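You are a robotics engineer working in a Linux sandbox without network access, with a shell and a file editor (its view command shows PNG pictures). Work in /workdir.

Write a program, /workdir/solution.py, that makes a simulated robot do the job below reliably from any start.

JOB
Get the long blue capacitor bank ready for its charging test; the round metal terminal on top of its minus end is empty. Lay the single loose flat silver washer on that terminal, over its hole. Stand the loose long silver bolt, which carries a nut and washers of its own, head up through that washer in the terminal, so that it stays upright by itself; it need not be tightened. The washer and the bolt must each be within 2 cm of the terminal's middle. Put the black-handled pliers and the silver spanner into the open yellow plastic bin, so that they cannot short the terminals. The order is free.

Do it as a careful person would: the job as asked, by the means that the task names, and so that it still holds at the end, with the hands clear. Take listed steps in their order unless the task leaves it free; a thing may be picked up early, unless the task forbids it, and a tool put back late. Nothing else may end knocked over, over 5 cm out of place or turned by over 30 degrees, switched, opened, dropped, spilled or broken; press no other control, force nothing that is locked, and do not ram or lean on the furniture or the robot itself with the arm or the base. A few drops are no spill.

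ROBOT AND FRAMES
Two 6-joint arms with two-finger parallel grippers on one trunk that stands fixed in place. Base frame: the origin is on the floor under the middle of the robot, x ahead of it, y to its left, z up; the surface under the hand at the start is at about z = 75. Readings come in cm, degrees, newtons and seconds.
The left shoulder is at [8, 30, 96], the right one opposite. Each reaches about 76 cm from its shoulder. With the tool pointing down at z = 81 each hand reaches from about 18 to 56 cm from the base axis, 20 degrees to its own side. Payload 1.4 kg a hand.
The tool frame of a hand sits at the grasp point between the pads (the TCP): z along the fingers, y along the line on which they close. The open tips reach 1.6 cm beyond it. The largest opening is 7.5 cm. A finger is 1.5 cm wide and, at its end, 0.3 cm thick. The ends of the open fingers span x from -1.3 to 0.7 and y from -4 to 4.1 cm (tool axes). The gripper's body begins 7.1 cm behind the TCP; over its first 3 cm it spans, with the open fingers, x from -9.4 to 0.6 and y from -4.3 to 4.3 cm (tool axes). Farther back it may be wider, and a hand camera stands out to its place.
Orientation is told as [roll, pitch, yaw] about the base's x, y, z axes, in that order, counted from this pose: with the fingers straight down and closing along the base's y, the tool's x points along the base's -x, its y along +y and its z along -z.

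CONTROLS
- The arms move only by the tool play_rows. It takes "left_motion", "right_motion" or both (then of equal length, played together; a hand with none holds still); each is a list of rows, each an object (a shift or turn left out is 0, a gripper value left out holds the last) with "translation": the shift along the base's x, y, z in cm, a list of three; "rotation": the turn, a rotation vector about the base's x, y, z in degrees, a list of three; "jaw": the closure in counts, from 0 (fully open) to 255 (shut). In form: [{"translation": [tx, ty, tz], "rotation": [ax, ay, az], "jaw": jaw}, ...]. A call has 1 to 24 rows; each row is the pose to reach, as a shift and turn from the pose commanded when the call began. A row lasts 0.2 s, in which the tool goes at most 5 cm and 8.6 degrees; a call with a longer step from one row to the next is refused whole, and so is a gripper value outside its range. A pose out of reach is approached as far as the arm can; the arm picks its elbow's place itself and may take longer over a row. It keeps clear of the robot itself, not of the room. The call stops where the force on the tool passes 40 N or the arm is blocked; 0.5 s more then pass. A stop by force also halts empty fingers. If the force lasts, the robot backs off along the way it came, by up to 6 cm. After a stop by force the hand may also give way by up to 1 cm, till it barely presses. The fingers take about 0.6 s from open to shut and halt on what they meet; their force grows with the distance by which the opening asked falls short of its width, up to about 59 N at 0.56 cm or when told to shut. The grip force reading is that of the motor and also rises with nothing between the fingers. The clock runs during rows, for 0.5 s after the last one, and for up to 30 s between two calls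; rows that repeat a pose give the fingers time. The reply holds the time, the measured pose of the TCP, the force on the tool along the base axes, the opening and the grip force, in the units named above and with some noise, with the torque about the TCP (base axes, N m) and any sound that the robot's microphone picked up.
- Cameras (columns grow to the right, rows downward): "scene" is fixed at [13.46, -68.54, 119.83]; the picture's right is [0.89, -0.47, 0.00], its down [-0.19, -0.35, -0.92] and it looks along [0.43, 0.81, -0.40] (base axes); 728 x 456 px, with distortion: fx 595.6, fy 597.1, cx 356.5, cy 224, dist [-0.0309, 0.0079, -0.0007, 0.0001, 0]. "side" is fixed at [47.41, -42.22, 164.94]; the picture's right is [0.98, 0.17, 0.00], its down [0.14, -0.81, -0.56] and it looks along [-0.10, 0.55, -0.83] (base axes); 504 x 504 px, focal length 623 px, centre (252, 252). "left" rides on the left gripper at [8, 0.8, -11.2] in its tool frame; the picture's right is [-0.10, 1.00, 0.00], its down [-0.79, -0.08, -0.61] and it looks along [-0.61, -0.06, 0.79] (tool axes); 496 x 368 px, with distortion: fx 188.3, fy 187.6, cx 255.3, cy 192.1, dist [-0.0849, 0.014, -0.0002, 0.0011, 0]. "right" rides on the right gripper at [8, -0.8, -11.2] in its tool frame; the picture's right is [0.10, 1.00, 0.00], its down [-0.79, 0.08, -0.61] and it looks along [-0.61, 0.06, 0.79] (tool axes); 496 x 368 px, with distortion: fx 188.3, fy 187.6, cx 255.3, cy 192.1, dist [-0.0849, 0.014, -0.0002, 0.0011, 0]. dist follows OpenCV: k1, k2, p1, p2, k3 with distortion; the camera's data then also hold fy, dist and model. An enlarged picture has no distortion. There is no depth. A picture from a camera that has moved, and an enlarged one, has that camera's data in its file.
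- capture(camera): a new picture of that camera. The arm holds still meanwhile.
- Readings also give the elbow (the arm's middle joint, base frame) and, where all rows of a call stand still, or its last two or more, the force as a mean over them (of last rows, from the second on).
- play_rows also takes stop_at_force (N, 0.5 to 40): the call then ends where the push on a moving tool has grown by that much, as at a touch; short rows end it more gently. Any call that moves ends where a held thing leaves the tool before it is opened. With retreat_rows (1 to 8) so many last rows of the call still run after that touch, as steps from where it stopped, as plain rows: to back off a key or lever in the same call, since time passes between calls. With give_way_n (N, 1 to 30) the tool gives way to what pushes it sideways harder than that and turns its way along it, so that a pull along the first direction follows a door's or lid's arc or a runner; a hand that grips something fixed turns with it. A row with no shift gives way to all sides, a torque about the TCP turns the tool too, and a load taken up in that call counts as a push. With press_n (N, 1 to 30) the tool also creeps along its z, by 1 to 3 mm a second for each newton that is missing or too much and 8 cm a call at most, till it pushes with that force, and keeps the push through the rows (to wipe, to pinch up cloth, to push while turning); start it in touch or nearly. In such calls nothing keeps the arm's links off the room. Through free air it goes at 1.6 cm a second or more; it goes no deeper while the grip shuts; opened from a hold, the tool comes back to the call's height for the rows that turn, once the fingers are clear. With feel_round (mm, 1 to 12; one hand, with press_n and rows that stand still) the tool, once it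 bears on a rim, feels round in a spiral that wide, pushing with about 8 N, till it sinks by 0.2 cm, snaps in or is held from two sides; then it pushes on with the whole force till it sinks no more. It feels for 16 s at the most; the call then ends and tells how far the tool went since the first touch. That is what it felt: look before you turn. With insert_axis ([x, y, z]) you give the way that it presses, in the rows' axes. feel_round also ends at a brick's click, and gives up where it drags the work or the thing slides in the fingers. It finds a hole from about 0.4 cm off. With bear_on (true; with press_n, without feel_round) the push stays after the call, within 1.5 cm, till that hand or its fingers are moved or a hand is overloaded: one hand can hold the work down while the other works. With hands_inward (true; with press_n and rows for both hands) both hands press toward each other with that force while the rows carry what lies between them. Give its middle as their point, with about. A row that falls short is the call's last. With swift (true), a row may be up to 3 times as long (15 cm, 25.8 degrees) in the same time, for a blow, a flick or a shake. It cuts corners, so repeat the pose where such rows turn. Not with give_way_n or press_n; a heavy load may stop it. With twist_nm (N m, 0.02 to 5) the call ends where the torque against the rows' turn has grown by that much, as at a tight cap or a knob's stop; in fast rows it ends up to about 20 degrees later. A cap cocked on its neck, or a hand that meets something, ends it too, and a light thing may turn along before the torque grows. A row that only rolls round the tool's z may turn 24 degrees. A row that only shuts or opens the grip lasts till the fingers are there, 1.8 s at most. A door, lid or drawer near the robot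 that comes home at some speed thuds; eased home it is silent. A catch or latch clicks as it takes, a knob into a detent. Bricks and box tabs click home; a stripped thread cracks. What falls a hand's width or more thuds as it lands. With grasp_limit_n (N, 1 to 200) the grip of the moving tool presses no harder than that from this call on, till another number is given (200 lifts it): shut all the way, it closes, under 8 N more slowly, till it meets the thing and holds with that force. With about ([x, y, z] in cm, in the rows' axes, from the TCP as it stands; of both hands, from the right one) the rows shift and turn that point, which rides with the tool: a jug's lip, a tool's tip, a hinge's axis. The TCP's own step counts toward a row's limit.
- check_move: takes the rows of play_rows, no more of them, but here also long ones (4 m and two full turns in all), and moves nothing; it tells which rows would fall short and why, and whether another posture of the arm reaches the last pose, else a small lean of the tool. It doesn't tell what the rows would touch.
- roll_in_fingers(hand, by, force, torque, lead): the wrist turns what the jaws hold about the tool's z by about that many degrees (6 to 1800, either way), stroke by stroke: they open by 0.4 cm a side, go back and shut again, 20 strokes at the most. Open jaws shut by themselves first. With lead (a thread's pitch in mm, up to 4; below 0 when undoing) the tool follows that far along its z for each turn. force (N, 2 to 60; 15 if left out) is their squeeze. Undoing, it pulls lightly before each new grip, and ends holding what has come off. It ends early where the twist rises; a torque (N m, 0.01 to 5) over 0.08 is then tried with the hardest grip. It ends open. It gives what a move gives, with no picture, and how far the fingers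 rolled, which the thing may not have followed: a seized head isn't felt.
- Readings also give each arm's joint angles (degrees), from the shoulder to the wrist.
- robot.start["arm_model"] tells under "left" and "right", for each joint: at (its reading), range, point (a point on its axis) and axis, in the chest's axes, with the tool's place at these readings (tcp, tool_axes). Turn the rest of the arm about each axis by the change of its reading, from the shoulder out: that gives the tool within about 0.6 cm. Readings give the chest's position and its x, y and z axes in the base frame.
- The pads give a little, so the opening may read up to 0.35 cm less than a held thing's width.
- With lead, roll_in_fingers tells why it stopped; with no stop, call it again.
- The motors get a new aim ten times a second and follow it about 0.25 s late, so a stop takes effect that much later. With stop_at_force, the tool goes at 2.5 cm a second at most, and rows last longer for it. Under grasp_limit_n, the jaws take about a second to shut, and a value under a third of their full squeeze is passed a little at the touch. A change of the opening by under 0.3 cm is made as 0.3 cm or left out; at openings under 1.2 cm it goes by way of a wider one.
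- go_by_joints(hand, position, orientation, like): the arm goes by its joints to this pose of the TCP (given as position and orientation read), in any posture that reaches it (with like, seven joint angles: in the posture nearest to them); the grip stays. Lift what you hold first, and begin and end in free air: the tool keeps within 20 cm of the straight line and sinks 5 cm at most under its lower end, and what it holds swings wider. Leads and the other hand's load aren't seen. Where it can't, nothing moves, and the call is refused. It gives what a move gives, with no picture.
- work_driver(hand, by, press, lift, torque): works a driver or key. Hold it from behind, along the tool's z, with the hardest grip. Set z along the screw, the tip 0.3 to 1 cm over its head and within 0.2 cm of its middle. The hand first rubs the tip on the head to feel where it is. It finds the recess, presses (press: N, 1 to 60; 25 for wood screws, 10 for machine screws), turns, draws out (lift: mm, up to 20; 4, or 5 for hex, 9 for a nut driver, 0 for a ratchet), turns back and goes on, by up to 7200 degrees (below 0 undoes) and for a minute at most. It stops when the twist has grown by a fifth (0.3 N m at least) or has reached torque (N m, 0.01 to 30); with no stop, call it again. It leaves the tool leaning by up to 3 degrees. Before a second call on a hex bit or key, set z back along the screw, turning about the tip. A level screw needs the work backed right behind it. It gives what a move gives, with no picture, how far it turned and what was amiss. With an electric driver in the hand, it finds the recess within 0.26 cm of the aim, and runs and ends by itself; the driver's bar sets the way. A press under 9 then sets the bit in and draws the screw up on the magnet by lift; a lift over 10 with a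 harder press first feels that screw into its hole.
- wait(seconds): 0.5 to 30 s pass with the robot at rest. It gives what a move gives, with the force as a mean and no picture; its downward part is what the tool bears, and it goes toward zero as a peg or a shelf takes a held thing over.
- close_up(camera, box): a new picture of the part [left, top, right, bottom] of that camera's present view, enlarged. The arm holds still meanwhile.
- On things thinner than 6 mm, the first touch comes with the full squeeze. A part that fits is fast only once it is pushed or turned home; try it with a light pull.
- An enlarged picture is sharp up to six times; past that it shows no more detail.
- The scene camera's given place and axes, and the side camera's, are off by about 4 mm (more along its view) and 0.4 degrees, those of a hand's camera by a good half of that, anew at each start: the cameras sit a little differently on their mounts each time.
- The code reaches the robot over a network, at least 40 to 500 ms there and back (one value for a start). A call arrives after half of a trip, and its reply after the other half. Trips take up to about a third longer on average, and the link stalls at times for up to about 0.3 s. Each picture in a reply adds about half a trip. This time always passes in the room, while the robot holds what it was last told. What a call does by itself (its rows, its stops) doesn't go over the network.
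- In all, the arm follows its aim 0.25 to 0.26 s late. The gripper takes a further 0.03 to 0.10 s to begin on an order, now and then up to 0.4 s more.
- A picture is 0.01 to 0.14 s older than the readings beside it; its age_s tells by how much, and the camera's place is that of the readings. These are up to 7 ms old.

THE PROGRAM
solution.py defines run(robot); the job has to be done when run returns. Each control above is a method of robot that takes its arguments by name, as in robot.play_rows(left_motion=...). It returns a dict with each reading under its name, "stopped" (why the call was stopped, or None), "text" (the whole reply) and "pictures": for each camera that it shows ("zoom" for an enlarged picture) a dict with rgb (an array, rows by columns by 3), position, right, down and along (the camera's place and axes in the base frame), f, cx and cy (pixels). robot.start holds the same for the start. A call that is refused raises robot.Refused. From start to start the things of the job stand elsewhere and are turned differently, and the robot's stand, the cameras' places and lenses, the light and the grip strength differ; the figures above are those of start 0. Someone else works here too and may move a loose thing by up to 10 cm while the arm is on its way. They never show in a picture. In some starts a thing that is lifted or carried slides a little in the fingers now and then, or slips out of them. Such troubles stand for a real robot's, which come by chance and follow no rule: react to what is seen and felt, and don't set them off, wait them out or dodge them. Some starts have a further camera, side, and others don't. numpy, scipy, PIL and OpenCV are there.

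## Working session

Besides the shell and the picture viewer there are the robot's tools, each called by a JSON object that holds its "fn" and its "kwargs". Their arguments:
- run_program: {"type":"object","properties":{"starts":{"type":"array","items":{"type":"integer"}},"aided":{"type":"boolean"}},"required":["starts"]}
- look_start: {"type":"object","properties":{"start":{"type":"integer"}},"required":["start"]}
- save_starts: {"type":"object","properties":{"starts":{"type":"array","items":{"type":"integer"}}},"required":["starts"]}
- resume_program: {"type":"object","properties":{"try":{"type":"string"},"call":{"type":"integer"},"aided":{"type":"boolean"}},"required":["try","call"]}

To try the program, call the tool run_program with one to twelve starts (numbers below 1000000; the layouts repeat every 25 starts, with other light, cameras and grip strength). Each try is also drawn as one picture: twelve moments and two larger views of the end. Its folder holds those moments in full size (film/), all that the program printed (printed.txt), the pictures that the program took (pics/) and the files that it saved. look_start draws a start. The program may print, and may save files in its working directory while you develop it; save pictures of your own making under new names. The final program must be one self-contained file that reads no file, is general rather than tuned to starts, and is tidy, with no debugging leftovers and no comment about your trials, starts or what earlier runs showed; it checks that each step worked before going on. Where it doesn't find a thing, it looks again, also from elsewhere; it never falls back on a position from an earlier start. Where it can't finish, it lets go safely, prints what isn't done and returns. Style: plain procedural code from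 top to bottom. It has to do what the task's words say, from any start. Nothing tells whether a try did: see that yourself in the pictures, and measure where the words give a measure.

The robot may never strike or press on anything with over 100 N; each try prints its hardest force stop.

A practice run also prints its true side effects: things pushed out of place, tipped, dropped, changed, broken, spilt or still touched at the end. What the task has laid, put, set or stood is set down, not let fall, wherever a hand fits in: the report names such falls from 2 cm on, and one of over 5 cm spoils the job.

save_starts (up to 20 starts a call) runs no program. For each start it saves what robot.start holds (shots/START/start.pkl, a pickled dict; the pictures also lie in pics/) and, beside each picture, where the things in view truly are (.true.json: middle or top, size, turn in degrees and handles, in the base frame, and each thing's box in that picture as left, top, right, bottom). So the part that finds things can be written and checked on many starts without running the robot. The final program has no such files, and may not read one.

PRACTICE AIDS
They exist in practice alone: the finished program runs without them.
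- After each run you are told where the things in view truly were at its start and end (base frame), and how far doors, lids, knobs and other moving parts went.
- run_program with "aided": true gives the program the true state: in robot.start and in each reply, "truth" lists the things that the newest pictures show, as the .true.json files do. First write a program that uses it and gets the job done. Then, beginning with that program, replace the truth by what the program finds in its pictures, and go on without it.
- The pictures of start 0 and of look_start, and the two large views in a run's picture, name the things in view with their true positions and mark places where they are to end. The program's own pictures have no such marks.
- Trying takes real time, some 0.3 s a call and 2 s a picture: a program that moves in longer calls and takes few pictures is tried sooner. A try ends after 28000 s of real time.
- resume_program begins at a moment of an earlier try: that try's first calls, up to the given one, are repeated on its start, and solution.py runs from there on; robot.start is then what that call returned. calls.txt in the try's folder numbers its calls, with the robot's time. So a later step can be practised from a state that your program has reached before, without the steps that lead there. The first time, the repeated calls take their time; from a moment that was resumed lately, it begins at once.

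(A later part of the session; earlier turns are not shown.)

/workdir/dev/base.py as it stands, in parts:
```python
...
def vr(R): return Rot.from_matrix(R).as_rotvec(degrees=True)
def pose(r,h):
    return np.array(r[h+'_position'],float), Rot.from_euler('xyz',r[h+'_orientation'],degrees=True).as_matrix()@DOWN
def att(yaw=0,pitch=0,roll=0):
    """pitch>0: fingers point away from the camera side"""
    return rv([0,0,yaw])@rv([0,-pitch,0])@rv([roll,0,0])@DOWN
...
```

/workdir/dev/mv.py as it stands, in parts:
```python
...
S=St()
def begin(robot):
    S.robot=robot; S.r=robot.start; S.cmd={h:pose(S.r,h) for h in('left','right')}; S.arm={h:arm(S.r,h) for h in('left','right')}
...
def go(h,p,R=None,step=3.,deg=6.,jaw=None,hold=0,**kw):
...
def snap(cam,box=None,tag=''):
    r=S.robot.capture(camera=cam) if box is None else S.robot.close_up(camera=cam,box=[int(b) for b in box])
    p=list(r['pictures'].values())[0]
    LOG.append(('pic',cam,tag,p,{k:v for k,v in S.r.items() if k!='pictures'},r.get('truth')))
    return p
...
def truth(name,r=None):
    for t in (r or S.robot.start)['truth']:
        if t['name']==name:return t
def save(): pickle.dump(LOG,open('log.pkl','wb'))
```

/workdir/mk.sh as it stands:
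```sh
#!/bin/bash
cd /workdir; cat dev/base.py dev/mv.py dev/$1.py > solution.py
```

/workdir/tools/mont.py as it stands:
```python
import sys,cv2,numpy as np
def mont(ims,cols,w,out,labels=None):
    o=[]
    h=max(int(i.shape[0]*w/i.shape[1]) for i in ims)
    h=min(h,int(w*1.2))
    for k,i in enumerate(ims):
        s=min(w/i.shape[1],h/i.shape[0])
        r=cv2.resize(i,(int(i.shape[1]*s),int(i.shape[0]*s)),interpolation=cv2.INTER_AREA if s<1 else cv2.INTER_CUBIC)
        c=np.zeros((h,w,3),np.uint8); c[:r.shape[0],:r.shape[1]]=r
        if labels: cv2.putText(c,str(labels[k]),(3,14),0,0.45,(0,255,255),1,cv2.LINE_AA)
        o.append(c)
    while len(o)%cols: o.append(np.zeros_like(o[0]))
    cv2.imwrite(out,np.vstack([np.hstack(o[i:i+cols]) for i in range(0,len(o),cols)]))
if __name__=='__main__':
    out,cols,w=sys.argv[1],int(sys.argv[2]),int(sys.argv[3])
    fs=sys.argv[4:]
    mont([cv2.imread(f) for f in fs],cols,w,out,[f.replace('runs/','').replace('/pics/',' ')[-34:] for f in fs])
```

View /tmp/m.png

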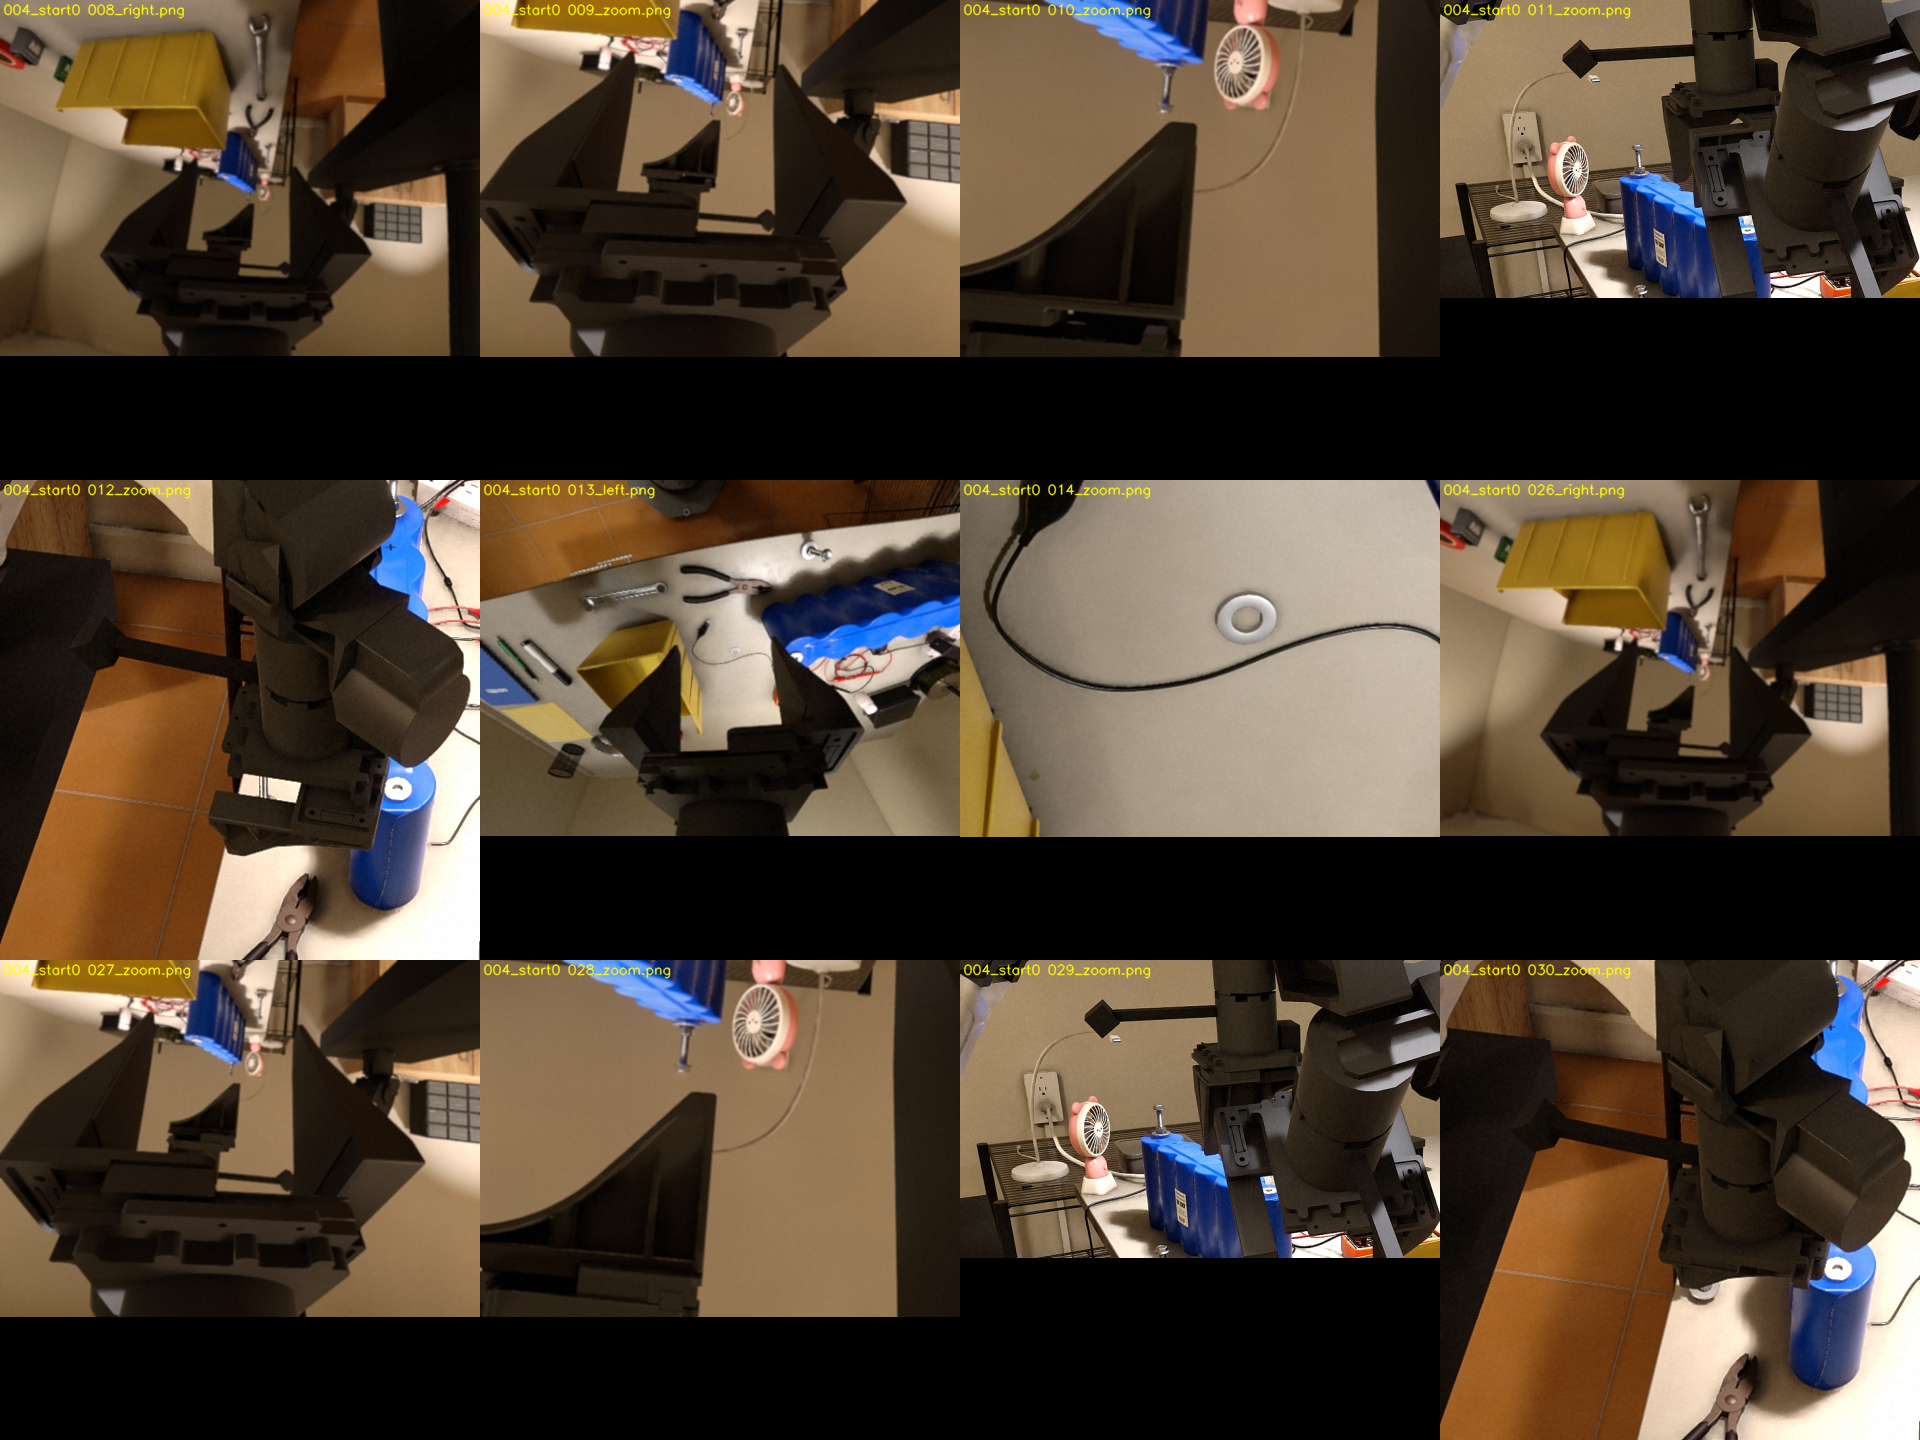

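```bash
cd /workdir/runs/004_start0/pics; python3 - <<'E'
import sys;sys.path.insert(0,'/workdir/tools')
from mont import *
fs=['037_zoom','038_zoom','043_zoom','044_zoom','023_zoom','032_zoom','010_zoom','031_left']
ims=[(255*(cv2.imread(f+'.png')/255.)**0.6).astype(np.uint8) for f in fs]
mont(ims,4,480,'/tmp/m.png',fs)
E
```

```text
(no output)
```

View /tmp/m.png

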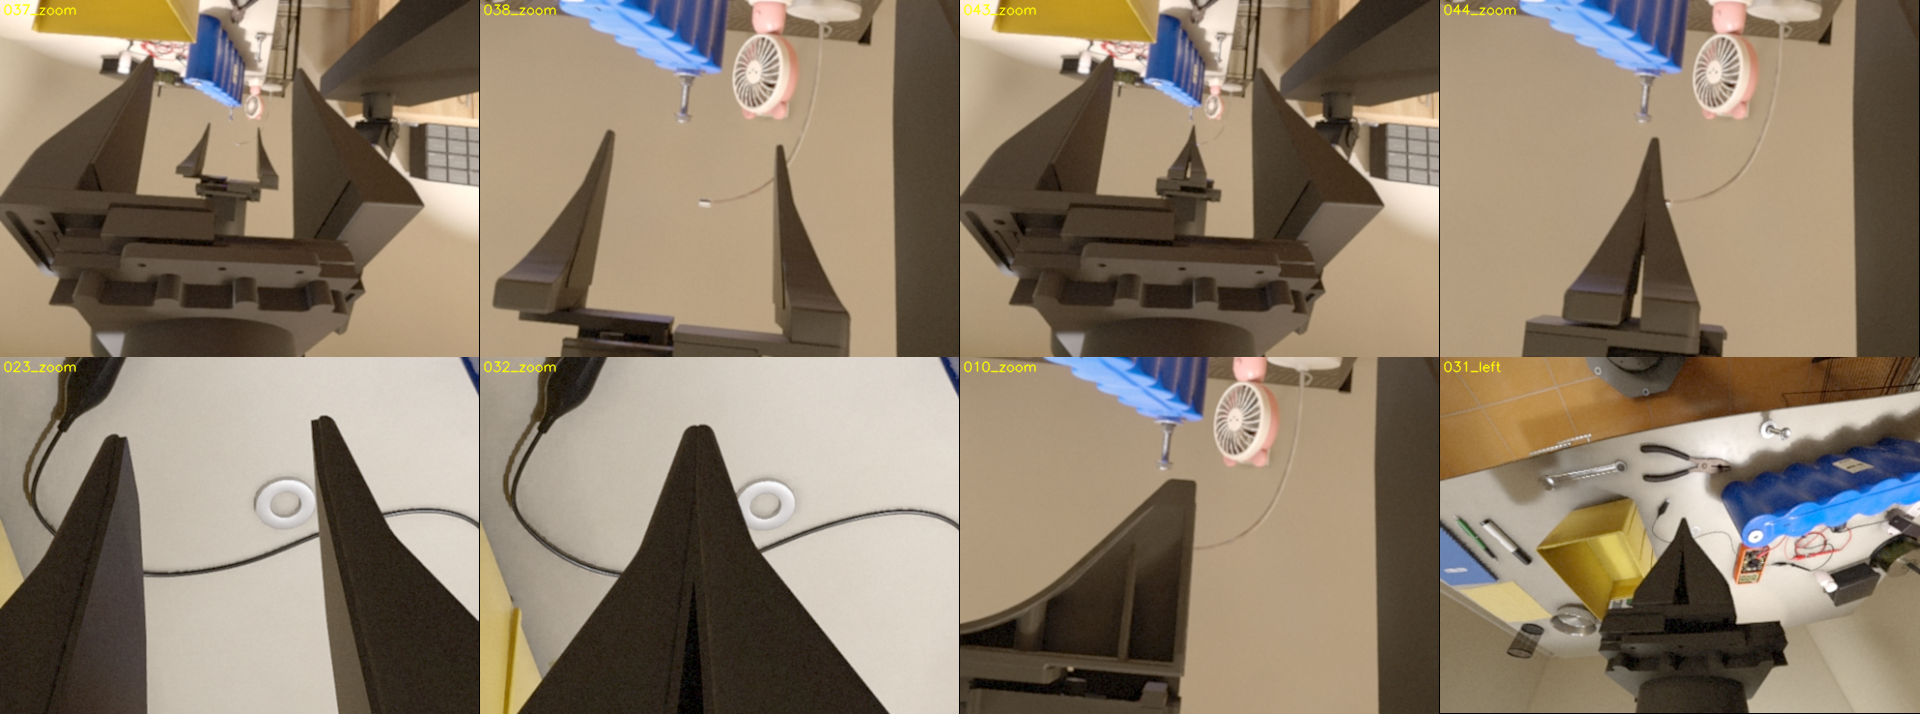

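```bash
cd /workdir/dev; python3 - <<'E'
from base import *
L=pickle.load(open('../runs/004_start0/log.pkl','rb'))
for e in L:
    if e[0]=='pic' and e[1]=='left':
        print(e[3]['f'],[(t['name'],t.get('box')) for t in e[5]][:20]); 
        print(e[5][0])
        break
for e in L[:12]:
    if e[0]=='play':
        p,R=pose(e[3],e[1]);print(e[1],np.round(e[2][0],2),np.round(p-e[2][0],2),np.round(vr(R@e[2][1].T),2),e[3]['t'])
for e in L:
    if e[0]=='pic' and e[1] in('left','right'):
        p,R=pose(e[4],e[1]);c=e[3]
        print(e[1],np.round(R.T@(c['position']-p),2),np.round(R.T@c['right'],3),np.round(R.T@c['along'],3))
E
cat ../runs/004_start0/pics/013_left.json; ls ../runs/004_start0/pics | grep true | head -3
```

```text
188.3 [('washer', None), ('supercapacitor bank', None), ('minus terminal bolt', None), ('pliers', None), ('parts bin', None), ('spanner', None), ('pliers handle', None), ('black alligator clip lever', None), ('black alligator clip', None), ('marker pen', None), ('minus terminal nut', None), ('minus terminal washer', None), ('pen', None), ('glass fuse', None), ('unmarked bare wire end', None), ('black clip lead', None)]
{'name': 'washer', 'centre': [53.0, 10.0, 75.1], 'size': [2.4, 2.4, 0.3], 'yaw': -90.0, 'tilt': 0, 'foot_top_z': [75.0, 75.3]}
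left [ 28.  30. 100.] [-0.05  0.07 -0.69] [ 0.   0.7 -0.1] 1.6
right [ 35. -30. 100.] [ 0.06  0.07 -0.49] [-0.   0.6  0.3] 3.4
left [36.  8. 99.] [-0.01  0.11  0.14] [-0.2 -0.7 -0. ] 6.3
right [ 35. -22.  97.] [0.   0.1  0.03] [-0.38 -0.44  0.01] 10.6
left [36.  8. 99.] [0.   0.09 0.14] [-0.3 -0.8 -0. ] 12.5
right [  7.87  -0.8  -11.2 ] [0.096 0.995 0.001] [-0.609  0.058  0.791]
right [  7.87  -0.8  -11.2 ] [0.096 0.995 0.001] [-0.609  0.058  0.791]
right [  7.88  -0.8  -11.2 ] [0.096 0.995 0.001] [-0.609  0.058  0.791]
left [  8.     0.75 -11.2 ] [-0.099  0.995  0.   ] [-0.608 -0.061  0.791]
left [  8.     0.74 -11.2 ] [-0.099  0.995  0.   ] [-0.609 -0.061  0.791]
right [  7.88  -0.8  -11.19] [ 0.097  0.995 -0.   ] [-0.609  0.059  0.791]
right [  7.88  -0.8  -11.19] [0.097 0.995 0.   ] [-0.609  0.059  0.791]
right [  7.88  -0.8  -11.19] [ 0.097  0.995 -0.   ] [-0.609  0.059  0.791]
left [  7.94   0.74 -11.17] [-0.099  0.995 -0.   ] [-0.608 -0.06   0.791]
left [  7.94   0.74 -11.17] [-0.099  0.995 -0.   ] [-0.608 -0.06   0.791]
right [  7.87  -0.8  -11.2 ] [0.096 0.995 0.   ] [-0.609  0.059  0.791]
right [  7.87  -0.8  -11.2 ] [0.096 0.995 0.   ] [-0.609  0.059  0.791]
right [  7.88  -0.8  -11.19] [0.096 0.995 0.   ] [-0.609  0.059  0.791]
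left [  7.96   0.74 -11.16] [-0.099  0.995  0.   ] [-0.61  -0.061  0.791]
left [  7.96   0.74 -11.16] [-0.099  0.995  0.   ] [-0.61  -0.061  0.791]
right [  7.89  -0.79 -11.19] [0.097 0.995 0.001] [-0.609  0.059  0.791]
right [  7.89  -0.79 -11.19] [0.097 0.995 0.001] [-0.609  0.059  0.791]
right [  7.89  -0.79 -11.19] [0.097 0.995 0.001] [-0.609  0.059  0.791]
right [  7.89  -0.79 -11.19] [0.097 0.995 0.001] [-0.609  0.059  0.791]
right [  7.89  -0.79 -11.19] [0.097 0.995 0.001] [-0.609  0.059  0.791]
right [  7.89  -0.79 -11.19] [0.097 0.995 0.001] [-0.609  0.059  0.791]
{"position": [27.84, 8.9, 110.22], "right": [0.099, 0.9951, -0.004], "down": [0.7788, -0.075, 0.6228], "along": [0.6194, -0.0647, -0.7824], "f": 188.3, "cx": 255.3, "cy": 192.1, "fy": 187.6, "dist": [-0.0849, 0.014, -0.0002, 0.0011, 0], "model": "radial", "age_s": 0.023}
```

```bash
cd /workdir; cat > dev/e2.py <<'E'
def run(robot):
    begin(robot);s=robot.start
    W=np.array(truth('washer')['centre']);B=np.array(truth('minus terminal bolt')['centre'])
    T=W+[-7.2,8.2,14.2]
    def v(h,p,y,pi,ro=0):
        go(h,p,att(y,pi,ro),hold=1,step=4,deg=8);snap(h)
    go('left',S.cmd['left'][0]+[0,0,10]);go('right',S.cmd['right'][0]+[0,0,10])
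    for p,y,pi in [([30,28,100],0,0),([30,20,100],0,0),([30,12,100],0,0),([30,4,100],0,0),([38,4,100],0,5),([38,12,100],0,5),([38,20,100],0,5),([38,20,100],-30,5),([36,20,100],-60,5),([36,20,100],-90,5),([36,12,100],-60,5),([36,12,100],-30,5),([36,12,100],0,5),([36,12,100],30,5),([34,12,100],60,5),([34,12,100],30,15),([38,12,100],0,20),
        (T+[0,0,12],0,30),(T+[0,0,7],0,35),(T+[0,-4,7],0,25),(W+[-3,0,20],0,25),(W+[-2,0,13],0,25),(W+[-1,0,7],0,25),(W+[-2,0,13],0,20),(W+[-5,0,22],0,20),(B+[-2,-4,22],0,10),(B+[-3,-1,16],0,15),(B+[-3,0,11],0,25),(B+[-3,0,16],0,10),([30,28,100],0,0)]:
        v('left',p,y,pi)
    for p,y,pi in [([35,-30,100],0,0),([35,-22,100],0,0),([35,-14,100],0,0),([35,-6,100],0,0),([28,-6,100],0,0),([28,-14,100],0,0),([30,-14,100],30,0),([32,-14,100],60,0),([32,-14,100],90,0),([32,-14,94],90,0),([32,-14,94],60,0),([34,-14,96],30,5),([40,-14,98],0,10),([46,-14,96],0,15),([40,-14,98],-30,10),([34,-18,98],-60,0),([34,-18,96],-90,0),([34,-22,100],-45,0),([35,-30,100],0,0)]:
        v('right',p,y,pi)
    save()
E
./mk.sh e2
```

```text
(no output)
```

{"fn": "run_program", "kwargs": {"starts": [1,2,3], "aided": true}}

```text
start 1: the program ran to its end; ended at 88 s after 100 calls; force stops 0; side effects: none; picture: runs/005_start1/film.png
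truly, at the start (base frame, cm): washer middle [48.0, 5.0, 75.1], turned -90.0 degrees; supercapacitor bank middle [38.5, 29.9, 82.1], turned -82.0 degrees; minus terminal bolt middle [29.0, 20.0, 78.4], turned -90.0 degrees; pliers middle [33.8, 5.1, 75.6], turned 81.0 degrees; parts bin middle [48.0, -17.0, 81.2], turned -90.0 degrees; spanner middle [28.6, -18.1, 75.4], turned 84.0 degrees; marker pen middle [42.0, -39.0, 75.9], turned 7.0 degrees; minus terminal nut middle [29.0, 20.0, 76.5], turned to 90.0 degrees (shut 0.0, open 12470.0); minus terminal washer middle [29.0, 20.0, 75.8], slid to -0.02 (shut 0.0, open 4.3); plus terminal washer middle [36.3, 45.6, 89.4], slid to -0.0 (shut 0.0, open 2.7); plus spring washer middle [36.3, 45.6, 89.6], slid to 0.03 (shut 0.0, open 2.8); plus terminal nut middle [36.3, 45.6, 90.0], turned to 90.0 degrees (shut 0.0, open 7862.0); plus terminal bolt middle [36.3, 45.6, 91.1], turned -82.0 degrees; glass fuse middle [52.0, -28.5, 75.3], turned -65.0 degrees; pen middle [40.0, -46.0, 75.5], turned -6.0 degrees; ceramic fuse middle [56.0, -29.7, 75.3], turned -105.0 degrees
truly, at the end (base frame, cm): washer middle [48.0, 5.0, 75.1], turned -90.0 degrees; supercapacitor bank middle [38.5, 29.9, 82.1], turned -82.0 degrees; minus terminal bolt middle [29.0, 20.0, 78.4], turned -90.0 degrees; pliers middle [33.8, 5.1, 75.6], turned 81.0 degrees; parts bin middle [48.0, -17.0, 81.2], turned -90.0 degrees; spanner middle [28.6, -18.1, 75.4], turned 84.0 degrees; plus terminal bolt middle [36.3, 45.6, 91.1], turned -82.0 degrees; plus terminal nut middle [36.3, 45.6, 90.0], turned to 90.0 degrees (shut 0.0, open 7862.0); plus terminal washer middle [36.3, 45.6, 89.4], slid to -0.0 (shut 0.0, open 2.7); minus terminal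 nut middle [29.0, 20.0, 76.5], turned to 90.0 degrees (shut 0.0, open 12470.0); minus terminal washer middle [29.0, 20.0, 75.8], slid to -0.02 (shut 0.0, open 4.3); marker pen middle [42.0, -39.0, 75.9], turned 7.0 degrees; pen middle [40.0, -46.0, 75.5], turned -6.0 degrees; glass fuse middle [52.0, -28.5, 75.3], turned -65.0 degrees; ceramic fuse middle [56.0, -29.7, 75.3], turned -105.0 degrees; adapter minus wire middle [48.0, 31.6, 75.2]
truly, parts that move: minus terminal nut turns from 0 (shut) to 12470 (open) degrees: 90 at the start, 90 to 90 on the way, 90 at the end; minus terminal washer slides from 0 (shut) to 43 (open) mm: -0.2 at the start, -0.2 to -0.2 on the way, -0.2 at the end; plus terminal washer slides from 0 (shut) to 27 (open) mm: -0 at the start, -0 to -0 on the way, -0 at the end; plus spring washer slides from 0 (shut) to 28 (open) mm: 0.3 at the start, 0.3 to 0.3 on the way, 0.3 at the end; plus terminal nut turns from 0 (shut) to 7862 (open) degrees: 90 at the start, 90 to 90 on the way, 90 at the end; pliers handle turns from 0 (shut) to 34 (open) degrees: 5 at the start, 5 to 5 on the way, 5 at the end; black alligator clip lever turns from 0 (shut) to 38 (open) degrees: -0 at the start, -0 to -0 on the way, -0 at the end; multimeter range dial turns from 0 (shut) to 180 (open) degrees: 54 at the start, 54 to 54 on the way, 54 at the end

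start 2: the program ran to its end; ended at 91 s after 100 calls; force stops 0; side effects: none; picture: runs/005_start2/film.png
truly, at the start (base frame, cm): washer middle [53.0, 0.0, 75.1], turned -90.0 degrees; supercapacitor bank middle [43.5, 24.9, 82.1], turned -82.0 degrees; minus terminal bolt middle [34.0, 15.0, 78.4], turned -90.0 degrees; pliers middle [38.8, 0.1, 75.6], turned 81.0 degrees; parts bin middle [53.0, -22.0, 81.2], turned -90.0 degrees; spanner middle [33.0, -19.7, 75.4], turned 85.0 degrees; plus terminal washer middle [41.3, 40.6, 89.4], slid to -0.0 (shut 0.0, open 2.7); plus terminal nut middle [41.3, 40.6, 90.0], turned to 90.0 degrees (shut 0.0, open 7862.0); plus terminal bolt middle [41.3, 40.6, 91.1], turned -82.0 degrees; minus terminal nut middle [34.0, 15.0, 76.5], turned to 90.0 degrees (shut 0.0, open 12470.0); minus terminal washer middle [34.0, 15.0, 75.8], slid to -0.02 (shut 0.0, open 4.3); marker pen middle [47.0, -44.0, 75.9], turned 7.0 degrees; glass fuse middle [57.0, -33.5, 75.3], turned -65.0 degrees; adapter plus wire middle [51.4, 34.0, 75.4]; pen middle [45.0, -51.0, 75.5], turned -6.0 degrees; ceramic fuse middle [61.0, -34.7, 75.3], turned -105.0 degrees
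truly, at the end (base frame, cm): washer middle [53.0, 0.0, 75.1], turned -90.0 degrees; supercapacitor bank middle [43.5, 24.9, 82.1], turned -82.0 degrees; minus terminal bolt middle [34.0, 15.0, 78.4], turned -90.0 degrees; pliers middle [38.8, 0.1, 75.6], turned 81.0 degrees; parts bin middle [53.0, -22.0, 81.2], turned -90.0 degrees; spanner middle [33.0, -19.7, 75.4], turned 85.0 degrees; plus terminal bolt middle [41.3, 40.6, 91.1], turned -82.0 degrees; plus terminal nut middle [41.3, 40.6, 90.0], turned to 90.0 degrees (shut 0.0, open 7862.0); plus terminal washer middle [41.3, 40.6, 89.4], slid to -0.0 (shut 0.0, open 2.7); minus terminal nut middle [34.0, 15.0, 76.5], turned to 90.0 degrees (shut 0.0, open 12470.0); minus terminal washer middle [34.0, 15.0, 75.8], slid to -0.02 (shut 0.0, open 4.3); marker pen middle [47.0, -44.0, 75.9], turned 7.0 degrees; pen middle [45.0, -51.0, 75.5], turned -6.0 degrees; glass fuse middle [57.0, -33.5, 75.3], turned -65.0 degrees; adapter plus wire middle [51.4, 34.0, 75.4]; adapter minus wire middle [53.0, 26.6, 75.2]
truly, parts that move: plus terminal washer slides from 0 (shut) to 27 (open) mm: -0 at the start, -0 to -0 on the way, -0 at the end; plus terminal nut turns from 0 (shut) to 7862 (open) degrees: 90 at the start, 90 to 90 on the way, 90 at the end; minus terminal nut turns from 0 (shut) to 12470 (open) degrees: 90 at the start, 90 to 90 on the way, 90 at the end; minus terminal washer slides from 0 (shut) to 43 (open) mm: -0.2 at the start, -0.2 to -0.2 on the way, -0.2 at the end; black alligator clip lever turns from 0 (shut) to 38 (open) degrees: -0 at the start, -0 to -0 on the way, -0 at the end; pliers handle turns from 0 (shut) to 34 (open) degrees: 5 at the start, 5 to 5 on the way, 5 at the end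; plus spring washer slides from 0 (shut) to 28 (open) mm: 0.3 at the start, 0.3 to 0.3 on the way, 0.3 at the end; multimeter range dial turns from 0 (shut) to 180 (open) degrees: 54 at the start, 54 to 54 on the way, 54 at the end

start 3: the program ran to its end; ended at 95 s after 100 calls; force stops 0; side effects: none; picture: runs/005_start3/film.png
truly, at the start (base frame, cm): washer middle [58.0, 10.0, 75.1], turned -90.0 degrees; supercapacitor bank middle [48.5, 34.9, 82.1], turned -82.0 degrees; minus terminal bolt middle [39.0, 25.0, 78.4], turned -90.0 degrees; pliers middle [43.8, 10.1, 75.6], turned 81.0 degrees; parts bin middle [58.0, -12.0, 81.2], turned -90.0 degrees; spanner middle [38.2, -10.0, 75.4], turned 83.0 degrees; minus terminal nut middle [39.0, 25.0, 76.5], turned to 90.0 degrees (shut 0.0, open 12470.0); minus terminal washer middle [39.0, 25.0, 75.8], slid to -0.02 (shut 0.0, open 4.3); marker pen middle [52.0, -34.0, 75.9], turned 7.0 degrees; pen middle [50.0, -41.0, 75.5], turned -6.0 degrees; plus terminal washer middle [46.3, 50.6, 89.4], slid to -0.0 (shut 0.0, open 2.7); plus spring washer middle [46.3, 50.6, 89.6], slid to 0.03 (shut 0.0, open 2.8); plus terminal nut middle [46.3, 50.6, 90.0], turned to 90.0 degrees (shut 0.0, open 7862.0); plus terminal bolt middle [46.3, 50.6, 91.1], turned -82.0 degrees; adapter minus wire middle [58.0, 36.6, 75.2]; pliers handle middle [41.7, 10.3, 75.6], turned to 5.0 degrees (shut 0.0, open 34.0)
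truly, at the end (base frame, cm): washer middle [58.0, 10.0, 75.1], turned -90.0 degrees; supercapacitor bank middle [48.5, 34.9, 82.1], turned -82.0 degrees; minus terminal bolt middle [39.0, 25.0, 78.4], turned -90.0 degrees; pliers middle [43.8, 10.1, 75.6], turned 81.0 degrees; parts bin middle [58.0, -12.0, 81.2], turned -90.0 degrees; spanner middle [38.2, -10.0, 75.4], turned 83.0 degrees; minus terminal nut middle [39.0, 25.0, 76.5], turned to 90.0 degrees (shut 0.0, open 12470.0); minus terminal washer middle [39.0, 25.0, 75.8], slid to -0.02 (shut 0.0, open 4.3); marker pen middle [52.0, -34.0, 75.9], turned 7.0 degrees; pen middle [50.0, -41.0, 75.5], turned -6.0 degrees; plus terminal bolt middle [46.3, 50.6, 91.1], turned -82.0 degrees; plus terminal nut middle [46.3, 50.6, 90.0], turned to 90.0 degrees (shut 0.0, open 7862.0); plus terminal washer middle [46.3, 50.6, 89.4], slid to -0.0 (shut 0.0, open 2.7); pliers handle middle [41.7, 10.3, 75.6], turned to 5.0 degrees (shut 0.0, open 34.0); notebook middle [52.0, -53.0, 75.6], turned -96.0 degrees; glass fuse middle [62.0, -23.5, 75.3], turned -65.0 degrees
truly, parts that move: minus terminal nut turns from 0 (shut) to 12470 (open) degrees: 90 at the start, 90 to 90 on the way, 90 at the end; minus terminal washer slides from 0 (shut) to 43 (open) mm: -0.2 at the start, -0.2 to -0.2 on the way, -0.2 at the end; plus terminal washer slides from 0 (shut) to 27 (open) mm: -0 at the start, -0 to -0 on the way, -0 at the end; plus spring washer slides from 0 (shut) to 28 (open) mm: 0.3 at the start, 0.3 to 0.3 on the way, 0.3 at the end; plus terminal nut turns from 0 (shut) to 7862 (open) degrees: 90 at the start, 90 to 90 on the way, 90 at the end; pliers handle turns from 0 (shut) to 34 (open) degrees: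 5 at the start, 5 to 5 on the way, 5 at the end; black alligator clip lever turns from 0 (shut) to 38 (open) degrees: -0 at the start, -0 to -0 on the way, -0 at the end; multimeter range dial turns from 0 (shut) to 180 (open) degrees: 54 at the start, 54 to 54 on the way, 54 at the end
```

```bash
cd /workdir; python3 tools/mont.py /tmp/m.png 4 480 $(ls runs/005_start1/pics/*left.png | sed -n '3p;5p;8p;11p;18p;19p;20p;22p;24p;27p;28p;29p')
```

```text
(no output)
```

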